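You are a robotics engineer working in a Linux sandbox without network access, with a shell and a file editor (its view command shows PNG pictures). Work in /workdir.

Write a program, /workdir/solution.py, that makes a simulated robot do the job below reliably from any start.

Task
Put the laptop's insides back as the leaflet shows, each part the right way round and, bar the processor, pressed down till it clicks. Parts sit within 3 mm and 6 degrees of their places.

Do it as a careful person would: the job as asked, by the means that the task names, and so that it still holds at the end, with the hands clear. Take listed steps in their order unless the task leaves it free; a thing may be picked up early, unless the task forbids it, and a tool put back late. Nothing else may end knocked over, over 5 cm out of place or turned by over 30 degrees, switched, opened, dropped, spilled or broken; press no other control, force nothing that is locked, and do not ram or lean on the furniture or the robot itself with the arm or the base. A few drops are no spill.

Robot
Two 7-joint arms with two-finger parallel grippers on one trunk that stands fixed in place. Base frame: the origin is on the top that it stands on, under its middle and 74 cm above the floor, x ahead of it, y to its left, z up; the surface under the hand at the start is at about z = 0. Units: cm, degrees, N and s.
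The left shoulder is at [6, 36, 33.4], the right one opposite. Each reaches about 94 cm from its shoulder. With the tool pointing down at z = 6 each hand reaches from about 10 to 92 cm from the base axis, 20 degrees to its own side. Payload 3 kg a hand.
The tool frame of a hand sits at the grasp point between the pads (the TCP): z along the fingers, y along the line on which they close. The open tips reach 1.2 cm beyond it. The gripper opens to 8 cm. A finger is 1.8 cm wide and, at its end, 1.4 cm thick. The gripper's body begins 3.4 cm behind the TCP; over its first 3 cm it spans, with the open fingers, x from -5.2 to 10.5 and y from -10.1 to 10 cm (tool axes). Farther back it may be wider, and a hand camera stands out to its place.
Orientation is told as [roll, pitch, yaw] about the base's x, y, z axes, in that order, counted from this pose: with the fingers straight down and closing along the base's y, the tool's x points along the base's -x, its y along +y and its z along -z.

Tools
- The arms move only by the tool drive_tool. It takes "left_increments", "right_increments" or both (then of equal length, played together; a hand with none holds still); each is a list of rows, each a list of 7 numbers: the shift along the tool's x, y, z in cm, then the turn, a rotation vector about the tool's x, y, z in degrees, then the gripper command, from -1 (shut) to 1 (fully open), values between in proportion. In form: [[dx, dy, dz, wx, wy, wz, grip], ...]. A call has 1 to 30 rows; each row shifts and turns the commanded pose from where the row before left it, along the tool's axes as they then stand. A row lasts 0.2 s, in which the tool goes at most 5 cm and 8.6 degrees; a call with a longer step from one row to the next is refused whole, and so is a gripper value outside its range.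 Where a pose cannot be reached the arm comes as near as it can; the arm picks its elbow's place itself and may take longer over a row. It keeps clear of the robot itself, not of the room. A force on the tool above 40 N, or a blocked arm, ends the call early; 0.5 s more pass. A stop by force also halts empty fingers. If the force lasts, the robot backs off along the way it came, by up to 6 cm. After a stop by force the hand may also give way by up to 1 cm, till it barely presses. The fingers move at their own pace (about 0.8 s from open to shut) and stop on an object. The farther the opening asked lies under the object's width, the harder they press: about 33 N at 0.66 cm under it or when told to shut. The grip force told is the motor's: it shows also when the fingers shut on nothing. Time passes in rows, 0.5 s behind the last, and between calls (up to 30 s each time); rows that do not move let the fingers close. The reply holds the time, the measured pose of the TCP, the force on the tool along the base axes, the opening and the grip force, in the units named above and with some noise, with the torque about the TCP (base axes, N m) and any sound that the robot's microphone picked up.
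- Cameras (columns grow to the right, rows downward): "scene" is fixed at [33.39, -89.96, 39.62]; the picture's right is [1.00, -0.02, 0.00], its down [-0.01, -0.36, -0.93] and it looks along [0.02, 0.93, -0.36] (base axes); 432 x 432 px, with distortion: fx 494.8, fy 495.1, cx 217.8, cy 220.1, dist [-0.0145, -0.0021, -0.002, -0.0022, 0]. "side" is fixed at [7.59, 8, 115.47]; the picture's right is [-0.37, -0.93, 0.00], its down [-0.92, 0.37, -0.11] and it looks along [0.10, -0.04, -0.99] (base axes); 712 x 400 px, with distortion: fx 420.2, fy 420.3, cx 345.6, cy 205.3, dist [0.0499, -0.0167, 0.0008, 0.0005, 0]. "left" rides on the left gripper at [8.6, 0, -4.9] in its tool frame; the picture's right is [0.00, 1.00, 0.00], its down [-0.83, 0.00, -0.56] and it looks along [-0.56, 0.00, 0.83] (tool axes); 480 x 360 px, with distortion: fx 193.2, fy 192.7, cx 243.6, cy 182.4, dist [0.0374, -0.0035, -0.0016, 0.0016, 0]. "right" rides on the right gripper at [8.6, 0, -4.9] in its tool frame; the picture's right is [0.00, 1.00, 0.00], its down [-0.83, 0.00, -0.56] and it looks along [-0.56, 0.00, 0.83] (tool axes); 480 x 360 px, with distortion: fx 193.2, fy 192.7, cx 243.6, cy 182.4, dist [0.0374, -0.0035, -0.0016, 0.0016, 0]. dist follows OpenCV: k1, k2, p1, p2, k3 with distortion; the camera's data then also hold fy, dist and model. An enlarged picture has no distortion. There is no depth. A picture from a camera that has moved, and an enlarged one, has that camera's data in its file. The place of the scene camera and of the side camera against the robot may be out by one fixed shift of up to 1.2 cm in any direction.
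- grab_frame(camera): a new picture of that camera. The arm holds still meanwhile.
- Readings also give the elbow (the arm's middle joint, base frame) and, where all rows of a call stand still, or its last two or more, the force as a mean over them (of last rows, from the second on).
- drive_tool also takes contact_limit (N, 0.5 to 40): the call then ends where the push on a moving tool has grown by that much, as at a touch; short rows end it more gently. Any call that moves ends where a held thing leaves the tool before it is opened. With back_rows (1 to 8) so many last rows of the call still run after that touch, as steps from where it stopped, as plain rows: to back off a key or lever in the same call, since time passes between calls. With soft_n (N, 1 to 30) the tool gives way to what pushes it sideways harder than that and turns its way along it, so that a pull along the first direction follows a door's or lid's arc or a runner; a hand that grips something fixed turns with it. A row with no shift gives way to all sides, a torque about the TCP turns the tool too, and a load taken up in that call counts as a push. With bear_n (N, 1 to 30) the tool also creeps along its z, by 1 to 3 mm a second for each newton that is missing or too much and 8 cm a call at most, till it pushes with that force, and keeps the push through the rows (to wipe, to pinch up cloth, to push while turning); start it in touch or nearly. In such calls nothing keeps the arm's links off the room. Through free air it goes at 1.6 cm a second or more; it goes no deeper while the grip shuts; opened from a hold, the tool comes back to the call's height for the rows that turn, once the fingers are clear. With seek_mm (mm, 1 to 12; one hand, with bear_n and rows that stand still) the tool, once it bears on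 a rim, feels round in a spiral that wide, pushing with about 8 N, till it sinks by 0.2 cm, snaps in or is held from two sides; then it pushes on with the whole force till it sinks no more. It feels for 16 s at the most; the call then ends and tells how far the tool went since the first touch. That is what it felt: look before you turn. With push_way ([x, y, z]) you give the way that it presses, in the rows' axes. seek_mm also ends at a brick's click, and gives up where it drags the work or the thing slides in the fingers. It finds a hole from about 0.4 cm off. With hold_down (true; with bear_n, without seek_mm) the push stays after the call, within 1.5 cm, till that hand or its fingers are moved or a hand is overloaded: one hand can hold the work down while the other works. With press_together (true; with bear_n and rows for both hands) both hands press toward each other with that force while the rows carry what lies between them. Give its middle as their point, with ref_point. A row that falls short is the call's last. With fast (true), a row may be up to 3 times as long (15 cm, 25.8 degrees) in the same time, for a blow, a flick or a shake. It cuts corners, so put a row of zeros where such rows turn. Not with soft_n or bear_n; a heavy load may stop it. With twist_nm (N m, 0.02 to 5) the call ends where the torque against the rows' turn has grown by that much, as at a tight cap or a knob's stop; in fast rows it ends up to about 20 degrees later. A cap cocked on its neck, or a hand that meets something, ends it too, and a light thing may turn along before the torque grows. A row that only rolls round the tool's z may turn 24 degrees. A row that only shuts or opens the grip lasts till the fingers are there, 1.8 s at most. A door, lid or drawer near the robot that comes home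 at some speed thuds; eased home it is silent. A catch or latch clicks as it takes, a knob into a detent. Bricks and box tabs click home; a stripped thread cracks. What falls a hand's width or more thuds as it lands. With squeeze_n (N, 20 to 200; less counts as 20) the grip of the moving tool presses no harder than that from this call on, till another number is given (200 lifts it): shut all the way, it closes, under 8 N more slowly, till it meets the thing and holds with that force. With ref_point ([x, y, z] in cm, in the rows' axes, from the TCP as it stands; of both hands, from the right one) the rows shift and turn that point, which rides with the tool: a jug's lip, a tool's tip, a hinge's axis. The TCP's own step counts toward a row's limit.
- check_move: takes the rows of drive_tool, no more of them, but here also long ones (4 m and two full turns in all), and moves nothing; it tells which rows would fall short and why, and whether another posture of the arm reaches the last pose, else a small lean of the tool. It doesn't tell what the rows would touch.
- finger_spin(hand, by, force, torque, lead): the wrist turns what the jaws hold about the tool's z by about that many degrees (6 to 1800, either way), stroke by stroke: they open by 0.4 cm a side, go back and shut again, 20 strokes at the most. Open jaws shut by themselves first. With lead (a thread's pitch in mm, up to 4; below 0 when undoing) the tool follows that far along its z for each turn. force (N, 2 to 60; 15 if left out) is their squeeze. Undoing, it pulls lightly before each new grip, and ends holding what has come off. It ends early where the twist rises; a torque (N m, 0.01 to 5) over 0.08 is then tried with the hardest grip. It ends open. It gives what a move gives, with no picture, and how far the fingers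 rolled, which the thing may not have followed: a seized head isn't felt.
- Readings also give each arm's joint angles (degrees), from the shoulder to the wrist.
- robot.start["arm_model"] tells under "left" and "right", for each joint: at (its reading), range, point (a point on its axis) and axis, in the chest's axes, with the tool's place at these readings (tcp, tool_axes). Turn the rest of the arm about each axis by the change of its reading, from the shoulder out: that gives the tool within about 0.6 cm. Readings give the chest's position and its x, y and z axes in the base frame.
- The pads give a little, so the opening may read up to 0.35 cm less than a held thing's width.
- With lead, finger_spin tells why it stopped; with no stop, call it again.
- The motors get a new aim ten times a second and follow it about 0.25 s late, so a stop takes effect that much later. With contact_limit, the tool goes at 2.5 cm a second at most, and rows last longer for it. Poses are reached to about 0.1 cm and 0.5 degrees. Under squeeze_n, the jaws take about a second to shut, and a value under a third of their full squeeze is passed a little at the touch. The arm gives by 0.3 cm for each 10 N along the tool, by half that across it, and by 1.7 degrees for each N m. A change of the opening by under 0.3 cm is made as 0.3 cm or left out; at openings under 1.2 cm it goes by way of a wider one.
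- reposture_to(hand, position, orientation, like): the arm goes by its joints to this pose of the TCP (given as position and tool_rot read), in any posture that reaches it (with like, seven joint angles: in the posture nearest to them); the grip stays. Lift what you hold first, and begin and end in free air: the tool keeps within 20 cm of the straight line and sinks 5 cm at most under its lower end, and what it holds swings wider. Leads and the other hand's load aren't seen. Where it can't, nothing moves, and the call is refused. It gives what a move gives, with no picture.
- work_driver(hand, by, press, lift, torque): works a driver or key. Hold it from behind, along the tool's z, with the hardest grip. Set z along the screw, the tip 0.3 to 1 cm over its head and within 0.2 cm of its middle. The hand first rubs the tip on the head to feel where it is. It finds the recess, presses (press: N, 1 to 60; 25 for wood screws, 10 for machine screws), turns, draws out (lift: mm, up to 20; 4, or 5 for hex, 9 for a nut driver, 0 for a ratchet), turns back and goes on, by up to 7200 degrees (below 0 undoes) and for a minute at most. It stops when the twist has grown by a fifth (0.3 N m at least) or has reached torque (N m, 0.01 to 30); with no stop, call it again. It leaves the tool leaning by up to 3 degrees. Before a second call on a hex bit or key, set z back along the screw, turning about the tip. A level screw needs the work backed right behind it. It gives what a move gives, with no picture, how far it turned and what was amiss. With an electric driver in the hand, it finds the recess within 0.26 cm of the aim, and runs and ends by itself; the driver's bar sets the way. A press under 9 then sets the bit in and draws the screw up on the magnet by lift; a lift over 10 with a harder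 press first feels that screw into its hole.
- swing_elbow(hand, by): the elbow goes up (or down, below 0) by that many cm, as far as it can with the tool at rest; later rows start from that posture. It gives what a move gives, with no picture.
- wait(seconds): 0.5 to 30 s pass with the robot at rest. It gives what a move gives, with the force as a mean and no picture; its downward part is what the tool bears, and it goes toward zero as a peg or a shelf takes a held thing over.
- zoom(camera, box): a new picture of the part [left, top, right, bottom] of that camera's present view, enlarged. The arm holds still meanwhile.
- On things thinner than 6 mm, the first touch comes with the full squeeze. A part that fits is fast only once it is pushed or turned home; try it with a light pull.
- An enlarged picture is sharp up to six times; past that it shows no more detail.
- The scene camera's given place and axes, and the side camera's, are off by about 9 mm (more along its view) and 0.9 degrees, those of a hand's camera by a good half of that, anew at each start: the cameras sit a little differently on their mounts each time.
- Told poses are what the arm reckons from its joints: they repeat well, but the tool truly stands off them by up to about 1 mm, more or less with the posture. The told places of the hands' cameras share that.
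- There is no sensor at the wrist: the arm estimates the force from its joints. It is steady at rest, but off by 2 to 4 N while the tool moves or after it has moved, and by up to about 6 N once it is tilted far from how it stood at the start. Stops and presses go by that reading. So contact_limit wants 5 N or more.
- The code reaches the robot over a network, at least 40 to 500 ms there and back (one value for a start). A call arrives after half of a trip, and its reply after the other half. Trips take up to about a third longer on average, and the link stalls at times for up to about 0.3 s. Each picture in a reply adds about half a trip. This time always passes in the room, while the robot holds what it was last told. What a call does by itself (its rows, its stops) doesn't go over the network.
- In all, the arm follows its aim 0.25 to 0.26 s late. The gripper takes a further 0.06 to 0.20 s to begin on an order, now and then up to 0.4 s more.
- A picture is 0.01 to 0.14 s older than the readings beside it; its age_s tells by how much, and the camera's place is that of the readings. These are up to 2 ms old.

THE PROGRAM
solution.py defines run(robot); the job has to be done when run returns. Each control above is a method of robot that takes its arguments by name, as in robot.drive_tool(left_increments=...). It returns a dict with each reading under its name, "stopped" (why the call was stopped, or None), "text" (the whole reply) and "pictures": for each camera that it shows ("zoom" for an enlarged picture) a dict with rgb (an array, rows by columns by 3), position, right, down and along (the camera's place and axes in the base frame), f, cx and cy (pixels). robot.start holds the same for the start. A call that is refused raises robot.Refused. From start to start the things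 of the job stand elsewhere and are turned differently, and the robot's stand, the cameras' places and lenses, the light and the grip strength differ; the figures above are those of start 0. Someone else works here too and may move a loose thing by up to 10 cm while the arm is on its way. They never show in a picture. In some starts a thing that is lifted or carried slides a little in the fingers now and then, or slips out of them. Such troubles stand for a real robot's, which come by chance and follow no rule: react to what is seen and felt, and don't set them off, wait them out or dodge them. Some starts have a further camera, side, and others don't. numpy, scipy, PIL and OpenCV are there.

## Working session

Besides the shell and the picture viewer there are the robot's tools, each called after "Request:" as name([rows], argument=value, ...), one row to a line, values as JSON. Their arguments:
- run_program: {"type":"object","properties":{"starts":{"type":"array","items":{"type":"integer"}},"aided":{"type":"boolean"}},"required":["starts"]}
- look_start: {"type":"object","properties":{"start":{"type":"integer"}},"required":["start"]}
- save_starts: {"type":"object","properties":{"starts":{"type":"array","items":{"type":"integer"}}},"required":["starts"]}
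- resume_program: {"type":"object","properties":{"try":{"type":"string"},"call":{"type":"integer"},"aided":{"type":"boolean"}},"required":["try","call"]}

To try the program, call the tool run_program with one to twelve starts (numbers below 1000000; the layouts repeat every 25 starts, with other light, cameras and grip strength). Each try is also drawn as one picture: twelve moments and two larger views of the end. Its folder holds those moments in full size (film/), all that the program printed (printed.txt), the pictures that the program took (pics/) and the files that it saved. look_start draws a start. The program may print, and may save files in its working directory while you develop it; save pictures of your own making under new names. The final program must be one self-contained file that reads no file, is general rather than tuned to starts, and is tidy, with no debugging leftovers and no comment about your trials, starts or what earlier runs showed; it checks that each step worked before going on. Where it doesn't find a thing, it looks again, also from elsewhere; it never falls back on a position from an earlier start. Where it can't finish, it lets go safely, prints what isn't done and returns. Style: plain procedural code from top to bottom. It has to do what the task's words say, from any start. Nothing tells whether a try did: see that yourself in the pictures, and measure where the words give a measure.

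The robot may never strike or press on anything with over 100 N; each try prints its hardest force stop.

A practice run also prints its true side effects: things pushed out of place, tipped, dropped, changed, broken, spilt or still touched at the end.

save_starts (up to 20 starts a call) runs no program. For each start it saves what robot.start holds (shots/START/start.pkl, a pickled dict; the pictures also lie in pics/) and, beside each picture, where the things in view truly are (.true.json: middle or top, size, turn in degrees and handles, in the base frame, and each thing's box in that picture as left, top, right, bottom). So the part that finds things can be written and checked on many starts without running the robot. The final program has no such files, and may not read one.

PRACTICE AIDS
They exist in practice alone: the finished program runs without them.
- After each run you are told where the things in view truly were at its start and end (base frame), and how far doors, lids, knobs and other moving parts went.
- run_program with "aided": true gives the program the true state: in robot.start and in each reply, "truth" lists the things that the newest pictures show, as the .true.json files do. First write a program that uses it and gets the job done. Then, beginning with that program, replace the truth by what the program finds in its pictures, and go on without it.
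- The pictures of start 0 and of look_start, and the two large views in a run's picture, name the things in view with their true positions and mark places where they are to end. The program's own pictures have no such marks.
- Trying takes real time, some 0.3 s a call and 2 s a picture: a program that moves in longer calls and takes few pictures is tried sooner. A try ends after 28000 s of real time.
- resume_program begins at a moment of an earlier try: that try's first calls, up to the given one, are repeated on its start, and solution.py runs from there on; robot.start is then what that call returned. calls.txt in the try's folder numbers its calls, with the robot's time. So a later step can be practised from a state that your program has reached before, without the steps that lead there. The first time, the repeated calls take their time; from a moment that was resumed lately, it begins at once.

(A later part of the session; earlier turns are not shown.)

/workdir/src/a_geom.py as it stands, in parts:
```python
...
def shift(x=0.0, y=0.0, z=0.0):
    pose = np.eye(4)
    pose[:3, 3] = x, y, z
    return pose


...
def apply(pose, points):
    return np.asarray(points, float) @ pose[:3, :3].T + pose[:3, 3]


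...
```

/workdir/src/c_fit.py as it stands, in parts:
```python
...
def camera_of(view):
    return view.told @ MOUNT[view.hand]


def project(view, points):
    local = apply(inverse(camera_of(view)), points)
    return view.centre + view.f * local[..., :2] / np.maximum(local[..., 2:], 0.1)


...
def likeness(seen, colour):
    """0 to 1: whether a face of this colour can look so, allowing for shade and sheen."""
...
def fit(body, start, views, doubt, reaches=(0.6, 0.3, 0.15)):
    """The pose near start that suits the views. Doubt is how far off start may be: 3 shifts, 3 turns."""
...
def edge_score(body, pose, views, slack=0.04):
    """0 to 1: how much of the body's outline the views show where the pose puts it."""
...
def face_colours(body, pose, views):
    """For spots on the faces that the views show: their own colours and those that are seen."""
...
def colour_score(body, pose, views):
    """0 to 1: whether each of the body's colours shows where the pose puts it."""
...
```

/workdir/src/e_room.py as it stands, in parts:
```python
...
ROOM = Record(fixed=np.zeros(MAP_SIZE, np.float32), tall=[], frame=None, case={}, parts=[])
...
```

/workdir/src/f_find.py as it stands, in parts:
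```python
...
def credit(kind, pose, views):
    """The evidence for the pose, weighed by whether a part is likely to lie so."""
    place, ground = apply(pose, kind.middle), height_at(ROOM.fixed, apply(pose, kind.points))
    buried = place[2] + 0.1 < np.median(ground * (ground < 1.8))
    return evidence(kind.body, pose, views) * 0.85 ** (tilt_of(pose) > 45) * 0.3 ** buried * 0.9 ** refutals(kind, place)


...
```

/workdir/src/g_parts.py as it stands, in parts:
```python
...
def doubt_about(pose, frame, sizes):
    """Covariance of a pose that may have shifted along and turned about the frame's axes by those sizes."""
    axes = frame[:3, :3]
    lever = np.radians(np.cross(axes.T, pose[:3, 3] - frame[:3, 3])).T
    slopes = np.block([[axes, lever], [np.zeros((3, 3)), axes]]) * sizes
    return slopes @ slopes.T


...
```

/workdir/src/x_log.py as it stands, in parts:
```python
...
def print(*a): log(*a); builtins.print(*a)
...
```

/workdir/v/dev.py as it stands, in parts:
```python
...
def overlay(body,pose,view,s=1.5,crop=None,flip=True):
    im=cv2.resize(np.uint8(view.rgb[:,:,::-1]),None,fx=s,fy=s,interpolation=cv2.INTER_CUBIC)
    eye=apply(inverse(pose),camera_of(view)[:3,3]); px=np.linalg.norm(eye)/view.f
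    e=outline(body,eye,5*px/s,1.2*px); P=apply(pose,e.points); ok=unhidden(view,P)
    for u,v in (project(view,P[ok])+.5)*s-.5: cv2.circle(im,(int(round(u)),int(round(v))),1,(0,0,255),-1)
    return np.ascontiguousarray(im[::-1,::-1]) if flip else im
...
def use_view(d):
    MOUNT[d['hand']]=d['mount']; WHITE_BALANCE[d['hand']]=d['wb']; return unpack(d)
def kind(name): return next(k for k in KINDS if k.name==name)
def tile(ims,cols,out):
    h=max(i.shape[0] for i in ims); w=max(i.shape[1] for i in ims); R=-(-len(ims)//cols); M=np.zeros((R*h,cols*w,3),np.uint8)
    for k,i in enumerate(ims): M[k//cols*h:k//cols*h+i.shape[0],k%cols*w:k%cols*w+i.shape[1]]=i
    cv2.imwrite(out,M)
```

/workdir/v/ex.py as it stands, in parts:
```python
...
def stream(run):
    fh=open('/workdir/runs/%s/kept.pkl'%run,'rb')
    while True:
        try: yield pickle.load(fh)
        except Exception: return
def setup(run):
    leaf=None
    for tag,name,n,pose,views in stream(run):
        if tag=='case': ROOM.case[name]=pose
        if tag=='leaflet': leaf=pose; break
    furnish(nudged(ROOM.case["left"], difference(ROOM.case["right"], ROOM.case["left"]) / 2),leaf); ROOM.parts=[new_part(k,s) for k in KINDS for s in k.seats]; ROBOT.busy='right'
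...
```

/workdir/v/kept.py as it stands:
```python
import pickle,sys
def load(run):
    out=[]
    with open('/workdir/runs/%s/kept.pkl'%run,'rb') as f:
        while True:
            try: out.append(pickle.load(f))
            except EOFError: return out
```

```bash
cd /workdir && cat src/j_wedge.py src/k_job.py src/x_log.py
```

```text
# ---------------------------------------------------------------- a processor that is caught under the case
# Between the case and its tray, a processor gives way only slowly, under a steady push. Till it reaches the wall, just
# its mirror-like die shows through the floor.

SUNKEN, DIE_TOP, CARD_TOP = 0.84, 1.23, 1.14
DIE, CARD = np.array([0.625, 0.79]), np.array([1.75, 1.75])
CORNERS = np.array([(1, 1, 0), (1, -1, 0), (-1, -1, 0), (-1, 1, 0)])
SLIP = 0.2  # the share of a stroke by which the fingertips creep over the processor


def inset(frame, half, points):
    """How far inside a rectangle the points lie."""
    return np.min(half - np.abs(apply(inverse(frame), points)[..., :2]), axis=-1)


def under_case(pose, half=CARD):
    """How far each corner of the processor, or of its die, lies inside the outline of the case."""
    return inset(ROOM.frame, CASE_EDGE, apply(pose, CORNERS * [*half, 0]))


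def overlap_with_case(pose):
    return max(under_case(pose).max(), inset(pose, CARD, apply(ROOM.frame, CORNERS * [*CASE_EDGE, 0])).max())


def grid_round(middle, reach, cell):
    x, y = np.meshgrid(*[cell * np.arange(-round(half / cell), round(half / cell) + 1) for half in reach], indexing="ij")
    return np.stack([x, y, 0 * x], -1) + middle


def traces(views, points, cell):
    """Where the die glints in the floor, and where the card shows beside the case: 1 for, -1 against, 0 hidden."""
    heights = cv2.dilate(ROOM.fixed, np.ones((3, 3)))
    ground = height_at(heights, points)
    floor, glints, beside, greens = [], [], [], []
    for view in views:
        coarse = points[::4, ::4]
        seen = unhidden(Record(**{**vars(view), "hiding": view.hiding[:1]}), coarse.reshape(-1, 3)).reshape(coarse.shape[:2])
        seen = cv2.erode(np.uint8(seen), np.ones((5, 5))).repeat(4, 0).repeat(4, 1)[:len(points), :points.shape[1]] > 0
        rays = camera_of(view)[:3, 3] - points
        for rise in (0.1, 0.25, 0.45, 0.7):
            seen &= height_at(heights, points + rise * rays / rays[..., 2:]) < DIE_TOP + rise
        colours = colours_at(view, project(view, points), 0.7)
        level, weight = np.log(colours + 25), np.float32(seen & (np.abs(ground - 1.2) < 0.02))[..., None]
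        blurred = cv2.blur(np.dstack([level * weight, weight]), (int(5 / cell),) * 2)
        floor.append(weight)
        glints.append(level - blurred[..., :3] / (blurred[..., 3:] + 1e-6))
        red, green, blue = np.moveaxis(level, -1, 0)
        beside.append(seen & (ground < 1.1) & (red - blue < 0.6))
        greens.append(beside[-1] * np.clip((green - np.maximum(red, blue)) / 0.12 - 0.3, 0, 1))
    count = np.sum(floor, axis=0)
    mean, square = (np.sum(np.multiply(floor, np.power(glints, power)), axis=0) / (count + 1e-6) for power in (1, 2))
    glint = np.mean(square - np.where(mean > 0, 0.7, 0.97) * mean ** 2, axis=-1)
    die = (count[..., 0] > 1) * (glint - 0.045 ** 2) / (glint + 0.045 ** 2)
    return np.float32(die), np.float32((2 * np.sum(greens, axis=0) - np.sum(beside, axis=0)) / np.maximum(np.sum(beside, axis=0), 1))


def sunken_pose(views, middle, reach, cell):
    """The pose of a processor under the case that suits the views best, or None."""
    points = grid_round([*middle[:2], 1.2], reach, cell)
    die, card = traces(views, points, cell)
    patch, found = grid_round(0, (3, 3), cell), []
    for yaw in np.arange(0, 180, 60 * cell):
        score = 0
        for trace, half, hole in ((die, DIE, 0), (card, CARD, inset(turn(z=yaw), DIE, patch) > 0)):
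            depth = inset(turn(z=yaw), half, patch)
            score += cv2.filter2D(trace, -1, np.clip(0.5 + depth / cell, 0, 1) - hole, borderType=cv2.BORDER_CONSTANT)
            score -= cv2.filter2D(np.maximum(trace, 0), -1, 0.6 * (np.abs(depth + 0.25) < 0.2), borderType=cv2.BORDER_CONSTANT)
        place = points.reshape(-1, 3)[score.argmax()]
        found.append(Record(cost=-score.max() * cell ** 2, pose=shift(*place[:2], SUNKEN) @ turn(z=yaw)))
    best = cheapest(found)
    return best.pose if best.cost < -0.35 else None


def ways_out(pose, maps):
    """Straight strokes for the processor, first those that bring it fastest out from under the case."""
    cell, reach = 0.2, np.array([16, 21])
    points = grid_round(ROOM.frame[:3, 3], reach, cell)
    depth, tall = inset(ROOM.frame, CASE_EDGE, points), height_at(maps.plain, points) > 1.25
    room = np.minimum(distance_transform_edt(~(tall & (depth > 0.35)), cell), distance_transform_edt(~(tall & (depth < -0.2)), cell) - 1.2)
    toll = 1 + 3 * np.clip(1.7 - room, 0, 1) + 40 * np.clip(0.7 - room, 0, 0.7)
    left = np.where(depth < -3, 0.0, 1e4)
    for _ in range(120):
        for step in [(i, j) for i in range(-2, 3) for j in range(-2, 3) if np.gcd(i, j) == 1]:
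            left = np.minimum(left, np.roll(left, step, (0, 1)) + cell * np.hypot(*step) * toll)
    strokes = []
    for angle in range(0, 360, 15):
        for length in (0.35, 0.5, 0.8, 1.3, 2, 3, 4.5):
            step = apply(turn(z=angle), [length, 0, 0])
            line = (np.linspace(pose[:3, 3], pose[:3, 3] + step, 20) - points[0, 0])[:, :2].T / cell
            tolls, lefts = (map_coordinates(values, line, order=1, mode="nearest") for values in (toll, left))
            strokes.append(((lefts[0] - lefts[-1]) / (tolls.mean() * (length + 0.2)), step))
    return [step for gain, step in sorted(strokes, key=lambda stroke: -stroke[0]) if gain > 0.3]


def plan_stroke(part):
    """Where to set the edge of the shut fingertips on the caught processor, and how far to push it; or None."""
    maps, pose, settings = height_maps(part), part.pose, []
    for yaw in heading_of(ROOM.frame @ DOWN)[0] + np.arange(0, 360, 45):
        for pitch in (8, -8, 22, 38):
            lean = turn(z=yaw) @ on_tip_edge(pitch)
            tips = apply(lean, finger_points(0))
            for hand in HANDS:
                tool = shift(*pose[:2, 3], DIE_TOP) @ lean
                cost = strain_at(hand, tool) + abs(pitch) / 25 + 2 * (hand != ROBOT.busy) + gap(tool, tool_pose(hand))[1] / 200
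                settings.append(Record(hand=hand, lean=lean, tips=tips[tips[:, 2] < 0.9][::2], cost=cost + worn(part, hand, tool) / 2,
                                       edge=np.linspace(-1.3, 1.3, 14)[:, None] * lean[:3, 1]))
    settings = sorted((setting for setting in settings if setting.cost < 6), key=lambda setting: setting.cost)
    for step in ways_out(pose, maps):
        for half, top in ((CARD, CARD_TOP), (DIE, DIE_TOP)):
            if half is DIE and under_case(shift(*step) @ pose, DIE).min() < -0.1:
                continue
            plan = cheapest(stroke_on(pose, half, top, step, setting, maps) for setting in settings)
            if plan:
                return plan
    return None


def stroke_on(pose, half, top, step, setting, maps):
    """The best plan for this step with the fingertips set so on this face of the processor, or None."""
    spots = grid_round([*pose[:2, 3], top], (2.4, 2.4), 0.1).reshape(-1, 3)
    spots = spots[(inset(pose, half, spots) > -0.6) & (height_at(maps.sharp, spots) < top) & (inset(ROOM.frame, TRAY_EDGE, spots + step) > 0)]
    edges = spots[:, None] + setting.edge
    depth = np.minimum(inset(pose, half, edges), inset(pose, half, edges + SLIP * step))
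    bearing_on = depth > 0.08
    middles = (bearing_on[..., None] * edges).sum(1) / np.maximum(bearing_on.sum(1), 1)[:, None]
    cost = np.abs(np.cross(unit(step), middles - pose[:3, 3])[:, 2]) + 0.5 * np.linalg.norm(middles - spots, axis=1)
    cost += 3 * np.maximum(0, 0.35 - depth.max(1)) + 3 / np.maximum(bearing_on.sum(1), 0.01)
    spots = spots[np.argsort(cost)[:np.sum(bearing_on.sum(1) >= 3)]]
    cost = np.sort(cost)[:len(spots)]
    for share in (1, 0, *np.arange(0.35, np.linalg.norm(step), 0.35) / np.linalg.norm(step)):
        tips = spots[:, None] + share * step + setting.tips
        free = np.all(tips[..., 2] > height_at(maps.sharp, tips), axis=1)
        spots, cost = spots[free], cost[free]
    if not len(spots):
        return None
    tool = shift(*spots[0]) @ setting.lean
    if min(room_below(maps.wide, moved, PALM_POINTS) for moved in (tool, shift(*step) @ tool)) < 0.3:
        return None
    return Record(hand=setting.hand, tool=tool, step=step, cost=setting.cost + cost[0])


def stroke(plan):
    """Bears on the processor and pushes it along, till the stroke is done or it stalls. Tells how far it came."""
    hand, way, length = plan.hand, unit(plan.step), np.linalg.norm(plan.step)
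    touch(hand, plan.tool, [shift(*plan.step) @ plan.tool])
    start, gone = tool_pose(hand)[:3, 3], [0.0]
    stopped = any(press_with(hand, -26 * UP) for _ in range(3))
    while not stopped and gone[-1] < length - 0.04 and (len(gone) < 8 or gone[-1] - gone[-5] > 0.07):
        aim = unit((start + (gone[-1] + 1) * way - tool_pose(hand)[:3, 3]) * [1, 1, 0])
        stopped = press_with(hand, 22 * aim - 26 * UP)
        if len(gone) > 2 and not stopped:
            call("wait", seconds=float(np.clip(80 * (length - gone[-1]), 1, 8)))
        gone.append((tool_pose(hand)[:3, 3] - start) @ way)
    for force in (26, 20, 12, 4, 0):
        if np.linalg.norm(ROBOT.now[hand + "_force"]) > max(force, 5):
            press_with(hand, -force * UP)
    lift(hand, 4)
    return gone[-1] * way * (1 - SLIP)


def watch_sunken(part):
    """Looks closely, from above and aslant, for the processor under the case. Tells whether it is near where it should be."""
    place = part.pose[:3, 3] + 0.8 * UP
    views = views_of(place, 15, 11, leaning=28) + views_of(place, 16, 12, (-0.4, 0.4), leaning=4)
    pose = sunken_pose(views, place, (4.5, 4.5), 0.05) if views else None
    part.pose = part.pose if pose is None else pose
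    part.doubt = doubt_about(part.pose, part.pose, np.array([0.3, 0.3, 0.3, 8, 8, 5]))
    return pose is not None


def is_caught(part):
    return overlap_with_case(part.pose) > 0 and middle_of(part)[2] < 1.3 and tilt_of(part.pose) < 10


def is_found_caught(part, views):
    """Searches for the processor in the open and, in these and further views, under the case. Tells whether it is there."""
    for round_number in range(1, 5):
        if part.pose is not None and examine(part) and not is_caught(part):
            return False
        views = views or [view for x, y in ((-10, -5), (-10, 5), (0, 5), (0, -5), (10, -5), (10, 5)) for leaning in (28, 4)
                          for view in views_of(apply(ROOM.frame, [x, y, 2]), 20, 22, (-0.4, 0.4), leaning=leaning)]
        part.pose, views = sunken_pose(views, ROOM.frame[:3, 3], (14.5, 19.5), 0.1), []
        if part.pose is not None and watch_sunken(part):
            return is_caught(part)
        survey(round_number)
    raise Trouble("the processor was not found")


def free_processor(part, views):
    """Works the processor out from under the case, if it is caught there."""
    caught = is_found_caught(part, views)
    for _ in range(45):
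        if not caught:
            return
        plan, near = plan_stroke(part), neighbours(part)
        if not plan and not near:
            break
        try:
            if plan:
                part.pose = shift(*stroke(plan)) @ part.pose
            else:
                set_aside(near)
        except Trouble:
            part.tried += [(plan.hand, plan.tool)] if plan else []
            let_go(ROBOT.busy)
        caught = is_caught(part) if watch_sunken(part) else is_found_caught(part, [])
    raise Trouble("the processor does not come out from under the case")
# ---------------------------------------------------------------- the job

def is_in_seat(part, height):
    """Whether the part is in its place, the right way round, and stands no more than that above it."""
    step = difference(part.pose, nearest_seat(ROBOT.busy, part))
    turned = 0 if part.name == "coin cell" else abs(step[5])
    lean = np.radians(tilt_of(part.pose)) * part.kind.size / 4
    return np.linalg.norm(step[:2]) < 0.24 and turned < 5 and step[2] + lean < height


def move(part, to_seat):
    """Brings the part to its seat, if that is asked for and can be done, or else to open ground. Tells whether it moved."""
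    maps = height_maps(part)
    grips = ways_to_pick(part, maps)
    for _ in range(8):
        plan = plan_to_seat(part, grips, maps) if to_seat else None
        if plan is None or plan.cost > 7:
            plan = cheapest([plan, plan_aside(part, grips, maps)])
        if plan is None:
            return False
        part.tried.append((plan.hand, part.pose @ tool_on(plan.grip, plan.depth)))
        try:
            go_above(part, plan)
        except Trouble:
            continue
        pick_up(part, plan)
        put_down(part, plan)
        return True
    return False


def loose_parts(without):
    return [part for part in ROOM.parts if not part.seated and part.pose is not None and part is not without]


def in_the_way(part):
    """The loose parts that lie on this part or on its seat."""
    seat = raised(nearest_seat(ROBOT.busy, part), -2)
    poses = [part.pose] + [shift(x, y) @ seat for x in (-0.6, 0.6) for y in (-0.6, 0.6)]
    return [other for other in loose_parts(part) if any(lies_over(other, part.kind.body, pose) for pose in poses)]


def set_aside(parts):
    """Takes the first of these parts that can be moved to open ground. Tells whether there was one."""
    return any(examine(other) and move(other, False) for other in parts)


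def neighbours(part):
    def distance(other):
        return np.linalg.norm(apply(other.pose, other.kind.points)[:, None] - apply(part.pose, part.kind.points), axis=2).min()

    return sorted((other for other in loose_parts(part) if distance(other) < 4), key=distance)


def work_on(part):
    """Takes one step toward having the part in place. Tells whether it is."""
    if part.name == "processor" and is_in_seat(part, 0.16):
        return True
    if part.name != "processor" and is_in_seat(part, 0.7 if part.name == "heat sink" else 0.45) and part.presses < 2:
        part.presses += 1
        part.pose = nearest_seat(ROBOT.busy, part)
        press_home(part)
        return part.clicked
    part.presses = 0
    if not (set_aside(in_the_way(part)) or move(part, True) or set_aside(neighbours(part)) or slide(part)):
        raise Trouble(f"there is no way to grip the {part.name}")
    return False


def make_fast():
    """When a part was heard to spring from its catch, presses all the seated parts down again."""
    if ROBOT.popped:
        for part in ROOM.parts:
            if part.seated and part.name != "processor":
                press_home(part)
        ROBOT.popped = False


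def install(part):
    reason = "it does not go home"
    for _ in range(20):
        locate(part)
        try:
            make_fast()
            if work_on(part):
                part.seated, part.pose = True, nearest_seat(ROBOT.busy, part)
                make_fast()
                return
        except Trouble as trouble:
            reason = trouble
            let_go(ROBOT.busy)
    raise Trouble(f"the {part.name} is not in place; the last hitch was that {reason}")


def inspect():
    """Looks over the filled case, and marks the parts that are not as they should be."""
    views = [view for x in (-9, 9) for view in views_of(apply(ROOM.frame, [x, 0, 2]), 22, 26, (-0.3, 0.3))]
    for part in ROOM.parts:
        if part.name != "processor":
            others = [(other.kind.body, other.pose) for other in ROOM.parts if other is not part and other.name != "main board"]
            seen = [Record(**{**vars(view), "hiding": view.hiding + others}) for view in views]
            part.doubt = doubt_about(part.pose, part.pose, np.array([0.15, 0.15, 0.15, 2, 2, 2]))
            part.pose = fit(part.kind.body, part.pose, seen, part.doubt, (0.4, 0.25, 0.15))
            part.seated = evidence(part.kind.body, part.pose, seen) > 0.2 and is_in_seat(part, 0.3)


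def run(robot):
    ROBOT.api, ROBOT.now = robot, robot.start
    ROOM.parts = [new_part(kind, seat) for kind in KINDS for seat in kind.seats]
    try:
        rough = find_case()
        furnish(rough)
        views = calibrate("right", rough)
        views += calibrate("left", ROOM.case["right"])
        furnish(nudged(ROOM.case["left"], difference(ROOM.case["right"], ROOM.case["left"]) / 2), find_leaflet())
        survey(0)
        free_processor(ROOM.parts[1], views)
        for _ in range(2):
            for part in ROOM.parts:
                if not part.seated:
                    install(part)
            inspect()
            if all(part.seated for part in ROOM.parts):
                break
    except Trouble as trouble:
        print("Stopped:", trouble)
    for hand in HANDS:
        try:
            let_go(hand)
            park(hand)
        except Trouble as trouble:
            print("Stopped:", trouble)
    missing = [part.name for part in ROOM.parts if not part.seated]
    print("Not done: " + ", ".join(missing) if missing else "All parts are in place.")
import pickle, time as _time, traceback, builtins
_log=open('log.txt','w')
def log(*a): _log.write(' '.join(map(str,a))+'\n'); _log.flush()
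def print(*a): log(*a); builtins.print(*a)
np.set_printoptions(precision=2,suppress=True,linewidth=170)
def pack(v): return dict(rgb=np.uint8(v.rgb),told=v.told,hand=v.hand,f=v.f,centre=v.centre,tool=v.hiding[0][1],w=v.w,mount=MOUNT[v.hand].copy(),wb=WHITE_BALANCE[v.hand].copy())
LIMIT=[4700]; NCALL=[0]; KEPT=[]; LAST=[]; TRUTH={}
def at(): return '[%d %.0fs]'%(NCALL[0],ROBOT.now['time_s'])
def pp(p): return None if p is None else '%s yaw %.0f tilt %.0f'%(p[:3,3],heading_of(p@DOWN)[0],tilt_of(p))
def wrap(name):
    def deco(g):
        f=globals()[name]
        globals()[name]=lambda *a,**k: g(f,*a,**k)
    return deco
@wrap('call')
def _(f,control,**a):
    if ROBOT.now['time_s']>LIMIT[0]: raise RuntimeError('dev time limit')
    r=f(control,**a); NCALL[0]+=1
    for l in r['text'].splitlines():
        if l.startswith('heard'): log('     HEARD',at(),control,l)
    if control=='check_move' and 'every row is in reach' not in r['text']: log('     check',r['text'].split('(')[-1][:110])
    if r.get('stopped') and 'force on the tool changed' not in r['stopped']: log('     STOPPED',at(),control,r['stopped'][:150])
    return r
@wrap('picture_of')
def _(f,h,*a):
    v=f(h,*a); v.w=ROBOT.now[h+'_grip_width']; LAST.append(v); del LAST[:-30]; return v
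def keep(tag,name,pose,views):
    KEPT.append((tag,name,NCALL[0],pose,[pack(v) for v in views]))
    with open('kept.pkl','ab') as fh: pickle.dump(KEPT.pop(),fh)
_init=Trouble.__init__
def _ti(self,*a): _init(self,*a); log('   TROUBLE',at(),str(a[0])[:200])
Trouble.__init__=_ti
@wrap('stretch')
def _(f,h,m): log('     stretch',at(),h,ROBOT.now[h+'_joint angles']); f(h,m)
@wrap('calibrate')
def _(f,h,r): v=f(h,r); log('calib',at(),h,pp(ROOM.case[h]),WHITE_BALANCE[h]); keep('case',h,ROOM.case[h],v); return v
@wrap('recognise')
def _(f,parts,views,together=False):
    t=_time.process_time(); f(parts,views,together)
    if not together: keep('survey','',None,views)
    log('   recognise',at(),len(views),'views cpu %.0f'%(_time.process_time()-t),*['\n      %s %s'%(p.name,pp(None if p.pose is None else p.pose@shift(*p.kind.middle))) for p in parts] if not together else [pp(parts[0].pose)])
@wrap('examine')
def _(f,p):
    q=p.pose; r=f(p); keep('examine',p.name,p.pose if r else q,LAST[-2:])
    log('  examine',at(),p.name,ROBOT.busy,r,r and pp(p.pose@shift(*p.kind.middle)),r and 'ev %.2f'%credit(p.kind,p.pose,LAST[-2:]), difference(p.pose,nearest_seat(ROBOT.busy,p)) if r and gap(p.pose,nearest_seat(ROBOT.busy,p))[0]<2 else ''); return r
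@wrap('install')
def _(f,p): log(p.name.upper(),at()); LIMIT[0]=min(5400,ROBOT.now['time_s']+600); f(p)
@wrap('go_above')
def _(f,p,pl):
    g=pl.grip; log('  plan',at(),p.name,pl.hand,'SEAT' if pl.to_seat else 'ASIDE '+pp(pl.goal),'w %.2f'%g.width,g.frame[:3,3],'pitch',g.pitch,'depth %.2f drop %.2f spread %.1f cost %.1f'%(pl.depth,pl.drop,g.spread,pl.cost)); f(p,pl)
@wrap('check_hold')
def _(f,h,p,g):
    a=p.in_hand
    try: f(h,p,g)
    finally:
        keep('hold',p.name,tool_pose(h)@p.in_hand,LAST[-1:])
        log('   hold',at(),'w %.2f'%ROBOT.now[h+'_grip_width'],p.in_hand[:3,3]-a[:3,3],rotation_of(p.in_hand@inverse(a)),'%.2f'%edge_score(p.kind.body,tool_pose(h)@p.in_hand,LAST[-1:]))
SEAT=[None]
@wrap('seat_as_seen')
def _(f,h,p,s): r=f(h,p,s); SEAT[0]=r; keep('seat',p.name,r@inverse(s)@base_pose(h,p),LAST[-1:]); log('   seat',difference(r,s)); return r
@wrap('release')
def _(f,h):
    L=ROBOT.held[h]; g=SEAT[0] if L.plan.to_seat and SEAT[0] is not None else L.plan.goal
    log('   release',at(),difference(tool_pose(h)@L.part.in_hand,g),ROBOT.now[h+'_force']); f(h)
@wrap('bear_down')
def _(f,h,n): a=tool_pose(h); f(h,n); log('   bear',at(),n,difference(tool_pose(h),a)[:3],ROBOT.now[h+'_force'])
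@wrap('inspect')
def _(f):
    f(); keep('inspect','',None,LAST[-4:])
    for p in ROOM.parts: log('inspect',p.name,p.seated,difference(p.pose,nearest_seat(ROBOT.busy,p)))
@wrap('run')
def _(f,robot):
    try: f(robot)
    except Exception: log(traceback.format_exc()); builtins.print('CRASH')
    log('end',at(),'cpu %.0f'%_time.process_time())
@wrap('touch')
def _(f,h,t,*a): log('   touch',at(),h,pp(t@DOWN)); f(h,t,*a); log('   touched',at(),difference(tool_pose(h),t)[:3],ROBOT.now[h+'_force'])
@wrap('plan_to_slide')
def _(f,p,m): r=f(p,m); log('  slideplan',at(),p.name,r and (r.hand,r.step[:3,3])); return r
def cc(p): return None if p is None else '%s yaw %.0f'%(apply(inverse(ROOM.frame),p[:3,3])[:2],heading_of(p@DOWN)[0]%180)
@wrap('sunken_pose')
def _(f,v,m,r,c):
    p=f(v,m,r,c); log('  sunken',at(),len(v),cc(p))
    if c<0.1: keep('sunken','processor',p,v)
    return p
@wrap('stroke')
def _(f,pl):
    y,l=heading_of(pl.tool); log('  stroke',at(),pl.hand,'step',(pl.step@ROOM.frame[:3,:3])[:2],'tip',apply(inverse(ROOM.frame),pl.tool[:3,3]+TIP*pl.tool[:3,2]),'yaw %.0f pitch %.0f cost %.1f'%(y,l[1],pl.cost))
    PUSH.clear(); r=f(pl); log('     '+' '.join(PUSH[::max(1,len(PUSH)//8)])); log('   stroked',at(),(r@ROOM.frame[:3,:3])[:2]); return r
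PUSH=[]
@wrap('press_with')
def _(f,h,p):
    r=f(h,p); PUSH.append('%s%s'%(apply(inverse(ROOM.frame),tool_pose(h)[:3,3]),(ROBOT.now[h+'_force']@ROOM.frame[:3,:3]).round().astype(int))); return r
@wrap('find_leaflet')
def _(f):
    p=f(); keep('leaflet','',p,LAST[-2:]); log('leaflet',at(),cc(p),p is not None and edge_score(shape(LEAFLET),p,LAST[-2:],0.15)); return p
@wrap('draw_out')
def _(f,h,l): a=tool_pose(h); f(h,l); log('   draw_out',at(),difference(tool_pose(h),a),ROBOT.now[h+'_force'])
@wrap('close_in')
def _(f,h,g,w,d):
    f(h,g,w,d)
    if len(d)==2 and abs(d[0]-d[1]-0.2)<1e-6: log('     hop',at(),difference(tool_pose(h),g)[:3])
TRACK=[]
@wrap('watch_sunken')
def _(f,p):
    r=f(p); TRACK.append(p.pose[:2,3].copy())
    if len(TRACK)>9 and np.linalg.norm(TRACK[-1]-TRACK[-9])<0.3: raise RuntimeError('dev: no progress')
    return r
```

```bash
cd /workdir && cat /tmp/x1.py; cat /tmp/j2.py; cat /tmp/m1.py; cat v/ex.py; cat v/dev.py; nproc; free -g
```

```text
exec(open('/workdir/v/ex.py').read().split("if __name__")[0])
def test(run,n0,name,place,known=()):
    setup(run); ROOM.parts=[new_part(k,s) for k in KINDS for s in k.seats]
    for k in KINDS: k.refuted=[]
    for tag,nm,n,pose,views in stream(run):
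        if tag=='examine' and n==n0: break
    vs=[use_view(d) for d in views]
    for v in vs: v.hiding+=ROOM.tall
    for p in ROOM.parts:
        if p.name in known: p.pose=seat_poses('right',p)[0]; p.seated=True
    p=next(p for p in ROOM.parts if p.name==name); p.pose=pose; p.doubt=np.diag([.1,.1,.1,9,9,9])
    globals()['views_of']=lambda *a,**k: vs
    t=time.time(); r=examine(p); print(run,n0,r,r and (middle_of(p),p.pose[2,:3],p.pose[:3,2],credit(p.kind,p.pose,vs)),'%.1fs'%(time.time()-t))
    if r:
        m=height_maps(p); g=ways_to_pick(p,m); pl=plan_aside(p,g,m)
        print('   ',len(g),pl and (pl.hand,pl.grip.pitch,round(pl.drop,2),round(tilt_of(pl.goal)),round(pl.cost,1),heading_of(pl.goal@tool_on(pl.grip,pl.depth))))
test('032_start110',623,'power jack',None)
test('032_start110',649,'power jack',None)
test('032_start110',946,'power jack',None)
test('032_start123',613,'power jack',None,('main board','memory stick','heat sink'))
exec(open('/workdir/v/ex.py').read().split("if __name__")[0])
ims=[]; k=kind('power jack')
for tag,name,n,pose,views in stream('032_start110'):
    if n>640: break
    if tag in('examine','hold') and name=='power jack':
        print(tag,n,pose[:3,:3])
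        for d in views:
            v=use_view(d); P=apply(pose,k.middle); u=project(v,P); w=int(4.5*v.f/np.linalg.norm(camera_of(v)[:3,3]-P))
            im=cv2.getRectSubPix(overlay(k.body,pose,v,1,flip=False),(w,w),tuple(map(float,u)))[::-1,::-1]
            im=cv2.resize(im,(300,300),interpolation=cv2.INTER_CUBIC); cv2.putText(im,'%d'%n,(5,20),0,0.7,(0,0,255),2); ims.append(im)
tile(ims,4,'/tmp/a.png')
exec(open('/workdir/v/dev.py').read())
import resource
def mem(): return resource.getrusage(resource.RUSAGE_SELF).ru_maxrss//1024
print('import',mem())
K=kept(sys.argv[1]) if False else None
fh=open('/workdir/runs/%s/kept.pkl'%sys.argv[1],'rb'); cases={}
while True:
    tag,name,n,pose,views=pickle.load(fh)
    if tag=='case': ROOM.case[name]=pose
    if tag=='leaflet': leaf=pose
    if tag=='survey': break
furnish(ROOM.case['left'],leaf); ROOM.parts=[new_part(k,s) for k in KINDS for s in k.seats]
vs=[use_view(d) for d in views]
for v in vs: v.hiding+=ROOM.tall
print('loaded',mem(),len(vs)); t=time.time(); recognise(ROOM.parts,vs); print('recognised',mem(),time.time()-t)

for p in ROOM.parts: print(p.name,None if p.pose is None else middle_of(p).round(1),end='; ')
# python3 v/ex.py RUN tag name from_call [count]  -> /tmp/a.png
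exec(open('/workdir/v/dev.py').read())
def stream(run):
    fh=open('/workdir/runs/%s/kept.pkl'%run,'rb')
    while True:
        try: yield pickle.load(fh)
        except Exception: return
def setup(run):
    leaf=None
    for tag,name,n,pose,views in stream(run):
        if tag=='case': ROOM.case[name]=pose
        if tag=='leaflet': leaf=pose; break
    furnish(nudged(ROOM.case["left"], difference(ROOM.case["right"], ROOM.case["left"]) / 2),leaf); ROOM.parts=[new_part(k,s) for k in KINDS for s in k.seats]; ROBOT.busy='right'
if __name__=='__main__':
    run,tag0,name0,n0=sys.argv[1:5]; cnt=int(sys.argv[5]) if len(sys.argv)>5 else 3; ims=[]; k=0
    for tag,name,n,pose,views in stream(run):
        if tag==tag0 and name0 in name and n>=int(n0) and k<cnt:
            k+=1
            for d in views:
                v=use_view(d); body=shape(LEAFLET) if tag=='leaflet' else kind(name).body
                im=overlay(body,pose,v,1.0) if pose is not None else np.ascontiguousarray(v.rgb[::-1,::-1,::-1])
                cv2.putText(im,'%d'%n,(5,20),0,0.7,(0,0,255),2); ims.append(im)
    tile(ims,3 if len(ims)!=4 else 2,'/tmp/a.png')
import sys,pickle,time,glob,json
sys.path.insert(0,'/workdir/v')
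import numpy as np, cv2
np.set_printoptions(precision=2,suppress=True,linewidth=170)
for f in sorted(glob.glob('/workdir/src/[a-w]_*.py')): exec(compile(open(f).read(),f,'exec'))
from montage import montage
import ortho as O
def overlay(body,pose,view,s=1.5,crop=None,flip=True):
    im=cv2.resize(np.uint8(view.rgb[:,:,::-1]),None,fx=s,fy=s,interpolation=cv2.INTER_CUBIC)
    eye=apply(inverse(pose),camera_of(view)[:3,3]); px=np.linalg.norm(eye)/view.f
    e=outline(body,eye,5*px/s,1.2*px); P=apply(pose,e.points); ok=unhidden(view,P)
    for u,v in (project(view,P[ok])+.5)*s-.5: cv2.circle(im,(int(round(u)),int(round(v))),1,(0,0,255),-1)
    return np.ascontiguousarray(im[::-1,::-1]) if flip else im
def orth(view,pose,x0,x1,y0,y1,z,s,grid=0.5):
    return O.ortho(dict(rgb=np.uint8(view.rgb),f=view.f,cx=view.centre[0],cy=view.centre[1]),pose,x0,x1,y0,y1,z,s,T=camera_of(view),grid=grid)[0]
def face_offsets(body,pose,views,reach=0.25,thr=0.015):
    sets=pose if views is None else [(pose,views)]
    ms=[(all_matches(body,p,v,reach),p) for p,v in sets]
    for m,p in ms: m.pull=m.by_pose[:,:3]@p[:3,:3]
    m=Record(**{k:np.concatenate([vars(m)[k] for m,_ in ms]) for k in vars(ms[0][0])})
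    a,b=body.sides[m.edge].T; t=unit(body.ends[m.edge,1]-body.ends[m.edge,0])
    A=np.linalg.inv(np.stack([body.planes[a,:3],body.planes[b,:3],t],1))
    pull=m.pull
    n=len(body.planes); J=np.zeros((len(a),n)); i=np.arange(len(a))
    J[i,a]+=dot(pull,A[:,:,0]); J[i,b]+=dot(pull,A[:,:,1])
    step=np.zeros(n)
    for w in (5,4,3,2,2,1.5,1.5,1.2):
        miss=(m.offset-(J@step)[:,None])/(w*m.stride[:,None]); c=m.strength*np.exp(-.5*miss**2); k=c.argmax(1)
        W=m.weight*c[i,k]/0.03**2; H=(J.T*W)@J+np.eye(n)/0.15**2
        step=np.linalg.solve(H,J.T@(W*m.offset[i,k]))
    sd=np.sqrt(np.diag(np.linalg.inv(H)))
    for s,(c,col) in enumerate(body.solids):
        if col is None: continue
        idx=np.where(body.owner==s)[0]; out=[]
        if len(idx)>8:
            ax=np.argmax(np.abs(body.planes[idx,:3]).max(0)*0+[(np.abs(body.planes[idx,k])<1e-4).sum() for k in range(3)])
            side=[j for j in idx if abs(body.planes[j,ax])<1e-4]; o=[k for k in range(3) if k!=ax]
            if side:
                B=np.c_[body.planes[side][:,o],np.ones(len(side))]/sd[side,None]
                r=np.linalg.lstsq(B,step[side]/sd[side],rcond=None)[0]
                out.append('c{}={} dr={:.2f}'.format(''.join('xyz'[k] for k in o),c.mean(0)[o]+r[:2],r[2]))
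            idx=[j for j in idx if j not in side]
        for j in idx:
            k=np.abs(body.planes[j,:3]).argmax(); sg=body.planes[j,k]
            if abs(sg)>0.99 and sd[j]<0.04: out.append('xyz'[k]+('1' if sg>0 else '0')+'=%.2f'%((-body.planes[j,3]+step[j])*sg)+('(%+.2f)'%(step[j]*sg) if abs(step[j])>thr else ''))
        print(' ',s,c.mean(0).round(1),' '.join(sorted(out)))

def unpack(d):
    return Record(rgb=d["rgb"],told=d['told'],hand=d['hand'],f=d['f'],centre=d['centre'],blurred={},flattened={},hiding=[(hand_shape(d['w']),d['tool'])],tool=d['tool'])
def lib(name): exec(open('/workdir/v/'+name).read().split('\nif __na'+'me__')[0],globals())
from kept import load as kept
def use_view(d):
    MOUNT[d['hand']]=d['mount']; WHITE_BALANCE[d['hand']]=d['wb']; return unpack(d)
def kind(name): return next(k for k in KINDS if k.name==name)
def tile(ims,cols,out):
    h=max(i.shape[0] for i in ims); w=max(i.shape[1] for i in ims); R=-(-len(ims)//cols); M=np.zeros((R*h,cols*w,3),np.uint8)
    for k,i in enumerate(ims): M[k//cols*h:k//cols*h+i.shape[0],k%cols*w:k%cols*w+i.shape[1]]=i
    cv2.imwrite(out,M)
2
               total        used        free      shared  buff/cache   available
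Mem:               3           0           3           0           0           3
Swap:              0           0           0
```

```bash
cd /workdir && export OMP_NUM_THREADS=1 OPENBLAS_NUM_THREADS=1 && cat > /tmp/j3.py <<'E'
exec(open('/workdir/v/ex.py').read().split("if __name__")[0])
run,n0='032_start110',623
setup(run)
for tag,nm,n,pose,views in stream(run):
    if tag=='examine' and n==n0: break
vs=[use_view(d) for d in views]
for v in vs: v.hiding+=ROOM.tall
k=kind('power jack'); print(len(k.twins))
res=[]
for tw in k.twins:
    p=fit(k.body,pose@tw,vs,np.array([0.15, 0.15, 0.15, 3, 3, 3]),(0.4,0.25,0.15,0.1))
    res.append((credit(k,p,vs),edge_score(k.body,p,vs),colour_score(k.body,p,vs),p))
res.sort(key=lambda r:-r[0]); ims=[]
for c,e,cs,p in res[:8]: print('%.2f %.2f %.2f'%(c,e,cs),apply(p,k.middle),p[:3,0],p[:3,2])
def crop(v,p,ov=True):
    P=apply(p,k.middle); u=project(v,P); w=int(4.0*v.f/np.linalg.norm(camera_of(v)[:3,3]-P))
    im=overlay(k.body,p,v,1,flip=False) if ov else np.uint8(v.rgb[:,:,::-1])
    im=cv2.getRectSubPix(im,(w,w),tuple(map(float,u)))[::-1,::-1]
    return cv2.resize(im,(300,300),interpolation=cv2.INTER_CUBIC)
for v in vs:
    ims+=[crop(v,res[0][3],False)]+[crop(v,r[3]) for r in res[:3]]
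    print(camera_of(v)[:3,3])
tile(ims,4,'/tmp/a.png')
E
python3 /tmp/j3.py; grep -n -i "jack" runs/032_start110/log.txt | head -20; ls runs/032_start110
```

```text
24
0.44 0.51 0.92 [31.28 22.14  0.76] [ 0.03  0.05 -1.  ] [-0.13 -0.99 -0.05]
0.30 0.35 0.81 [31.26 22.05  0.79] [-0.15 -0.99 -0.  ] [ 0.01  0.   -1.  ]
0.25 0.34 0.79 [31.18 22.16  0.77] [-0.99  0.14 -0.  ] [ 0. -0. -1.]
0.24 0.36 0.65 [31.18 22.16  0.77] [ 0.99 -0.15  0.  ] [-0.   -0.01 -1.  ]
0.20 0.27 0.75 [31.34 22.09  0.74] [ 0. -0. -1.] [-0.99  0.14 -0.  ]
0.19 0.28 0.59 [31.26 22.05  0.81] [-0.15 -0.99 -0.01] [-0.01 -0.01  1.  ]
0.17 0.31 0.54 [31.18 22.22  0.78] [-0.99  0.14 -0.01] [-0.14 -0.99 -0.01]
0.16 0.22 0.71 [31.28 22.02  0.77] [-0.12 -0.99  0.  ] [-0.99  0.12 -0.  ]
[29.29 18.49 14.31]
[33.42 25.77 14.29]
16:      power jack [31.06 22.22  1.01] yaw -102 tilt 91 
192:POWER JACK [615 974s]
194:  examine [623 985s] power jack left True [31.28 22.16  0.8 ] yaw -98 tilt 90 ev 0.48 
195:  plan [623 985s] power jack left ASIDE [46.23 43.96  0.49] yaw 180 tilt 21 w 1.40 [-0.8  0.   0.6] pitch -24 depth 0.54 drop 0.00 spread 0.7 cost 4.3
200:  examine [649 1029s] power jack left False False False 
202:      power jack None
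204:  examine [658 1042s] power jack left False False False 
206:      power jack None 
212:      power jack None 
218:      power jack None 
223:   TROUBLE [826 1265s] the power jack was not found
225:      power jack None 
231:      power jack [46.95 43.94  1.01] yaw 170 tilt 95 
237:  examine [946 1446s] power jack left False False False 
240:      power jack None 
245:   TROUBLE [1005 1523s] the power jack was not found
247:      power jack None 
253:      power jack None 
260:      power jack None 
265:   TROUBLE [1176 1770s] the power jack was not found
calls.txt
film
film.png
kept.pkl
log.txt
pics
printed.txt
solution.py
```

View /tmp/a.png

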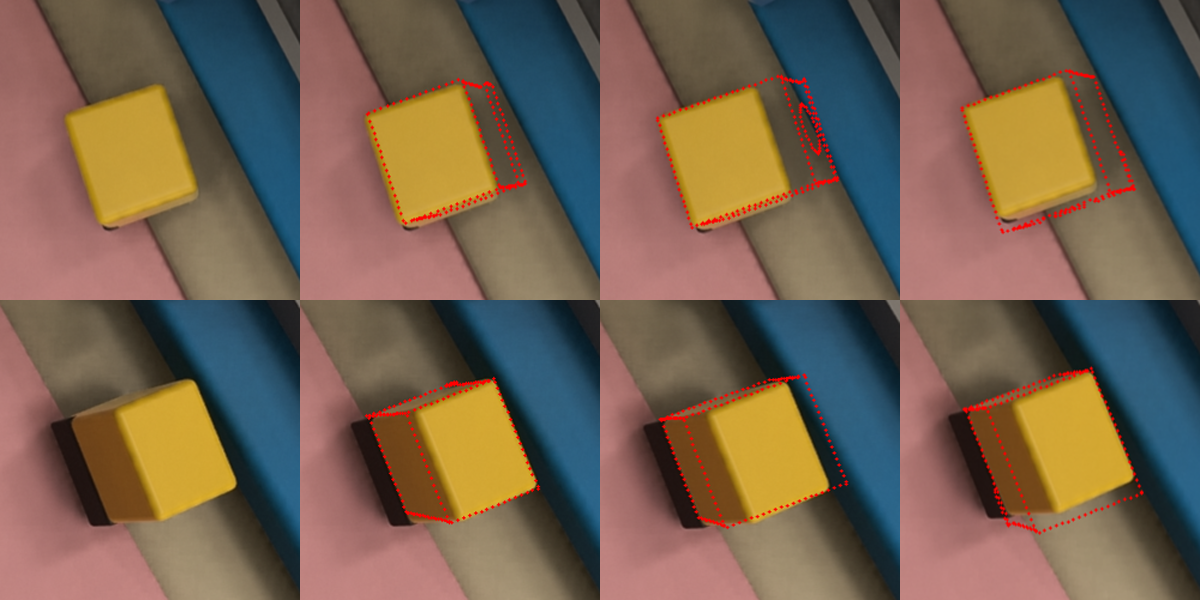

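```bash
cd /workdir && export OMP_NUM_THREADS=1 OPENBLAS_NUM_THREADS=1 && sed -i 's/^    p=fit(k.body,pose@tw.*/    p=max([fit(k.body,pose@tw,vs,doubt_about(pose@tw,shift(*apply(pose,k.middle)),np.array([0.25, 0.25, 0.25, 9, 9, 5])),(0.6,0.4,0.25,0.15,0.1)) for _ in range(3)],key=lambda p:credit(k,p,vs))/' /tmp/j3.py && time python3 /tmp/j3.py
```

```text
24
0.44 0.51 0.94 [31.28 22.15  0.78] [ 0.03  0.07 -1.  ] [-0.13 -0.99 -0.07]
0.33 0.38 0.90 [31.25 22.05  0.85] [-0.16 -0.98 -0.08] [ 0.03  0.07 -1.  ]
0.30 0.42 0.85 [31.25 22.19  0.79] [ 0.1   0.98 -0.19] [-0.05 -0.19 -0.98]
0.27 0.34 0.86 [31.18 22.12  0.6 ] [ 0.07 -0.1  -0.99] [-0.99  0.12 -0.08]
0.27 0.36 0.84 [31.18 22.16  0.77] [-0.99  0.14 -0.01] [ 0.01 -0.   -1.  ]
0.27 0.36 0.68 [31.22 22.02  0.83] [-0.15 -0.98 -0.15] [ 0.03 -0.15  0.99]
0.26 0.55 0.55 [31.32 22.3   0.94] [ 0.03  0.24 -0.97] [0.14 0.96 0.24]
0.24 0.34 0.64 [31.17 22.18  0.86] [-0.99  0.15 -0.03] [-0.14 -0.98 -0.13]
[29.29 18.49 14.31]
[33.42 25.77 14.29]
real	0m5.828s
user	0m5.728s
sys	0m0.082s
```

View /tmp/a.png

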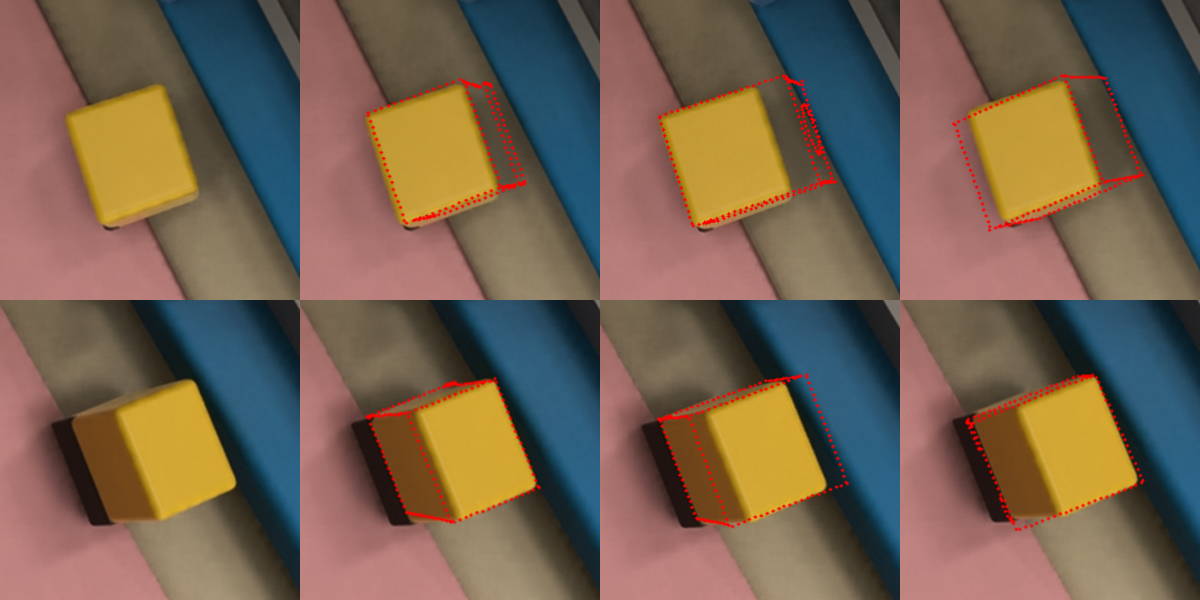

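```bash
cd /workdir && export OMP_NUM_THREADS=1 OPENBLAS_NUM_THREADS=1 && cat >> /tmp/j3.py <<'E'
p=max([r for r in res if r[3][1,2]>0.7],key=lambda r:r[1])[3]
ims=[]
for it in range(3):
    p=fit(k.body,p,vs,doubt_about(p,shift(*apply(p,k.middle)),np.array([0.25, 0.25, 0.25, 9, 9, 5])),(0.4,0.25,0.15,0.1))
    print(edge_score(k.body,p,vs),colour_score(k.body,p,vs),apply(p,k.middle),p[:3,0],p[:3,2])
for v in vs:
    own,seen=face_colours(k.body,p,[v])
    for c in np.unique(own,axis=0):
        m=np.all(own==c,axis=1); print(c,m.sum(),likeness(seen[m],own[m]).mean(),np.percentile(seen[m],[10,50,90],axis=0).ravel())
    ims.append(crop(v,p))
tile(ims,2,'/tmp/a.png')
E
python3 /tmp/j3.py | tail -8
```

```text
[33.42 25.77 14.29]
0.5705307993722962 0.5355895757798117 [31.32 22.3   0.96] [ 0.03  0.26 -0.96] [0.13 0.96 0.26]
0.5701057031732933 0.4252744767842751 [31.32 22.3   0.96] [ 0.03  0.26 -0.96] [0.13 0.96 0.26]
0.5701195965110543 0.5396857508719842 [31.32 22.3   0.96] [ 0.03  0.26 -0.96] [0.13 0.96 0.26]
[50. 50. 48.] 1 7.834836084490004e-05 [164.71 132.41  84.27 164.71 132.41  84.27 164.71 132.41  84.27]
[195. 160.  30.] 599 0.9961226121035409 [158.26 133.85  37.24 179.65 155.58  58.64 183.49 159.34  62.36]
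[50. 50. 48.] 21 0.28431353558678324 [27.76 18.41 16.67 28.54 19.08 17.67 79.27 54.9  28.27]
[195. 160.  30.] 579 0.9833225769877245 [103.57  69.05  25.88 189.09 163.8   53.57 193.61 166.95  56.53]
```

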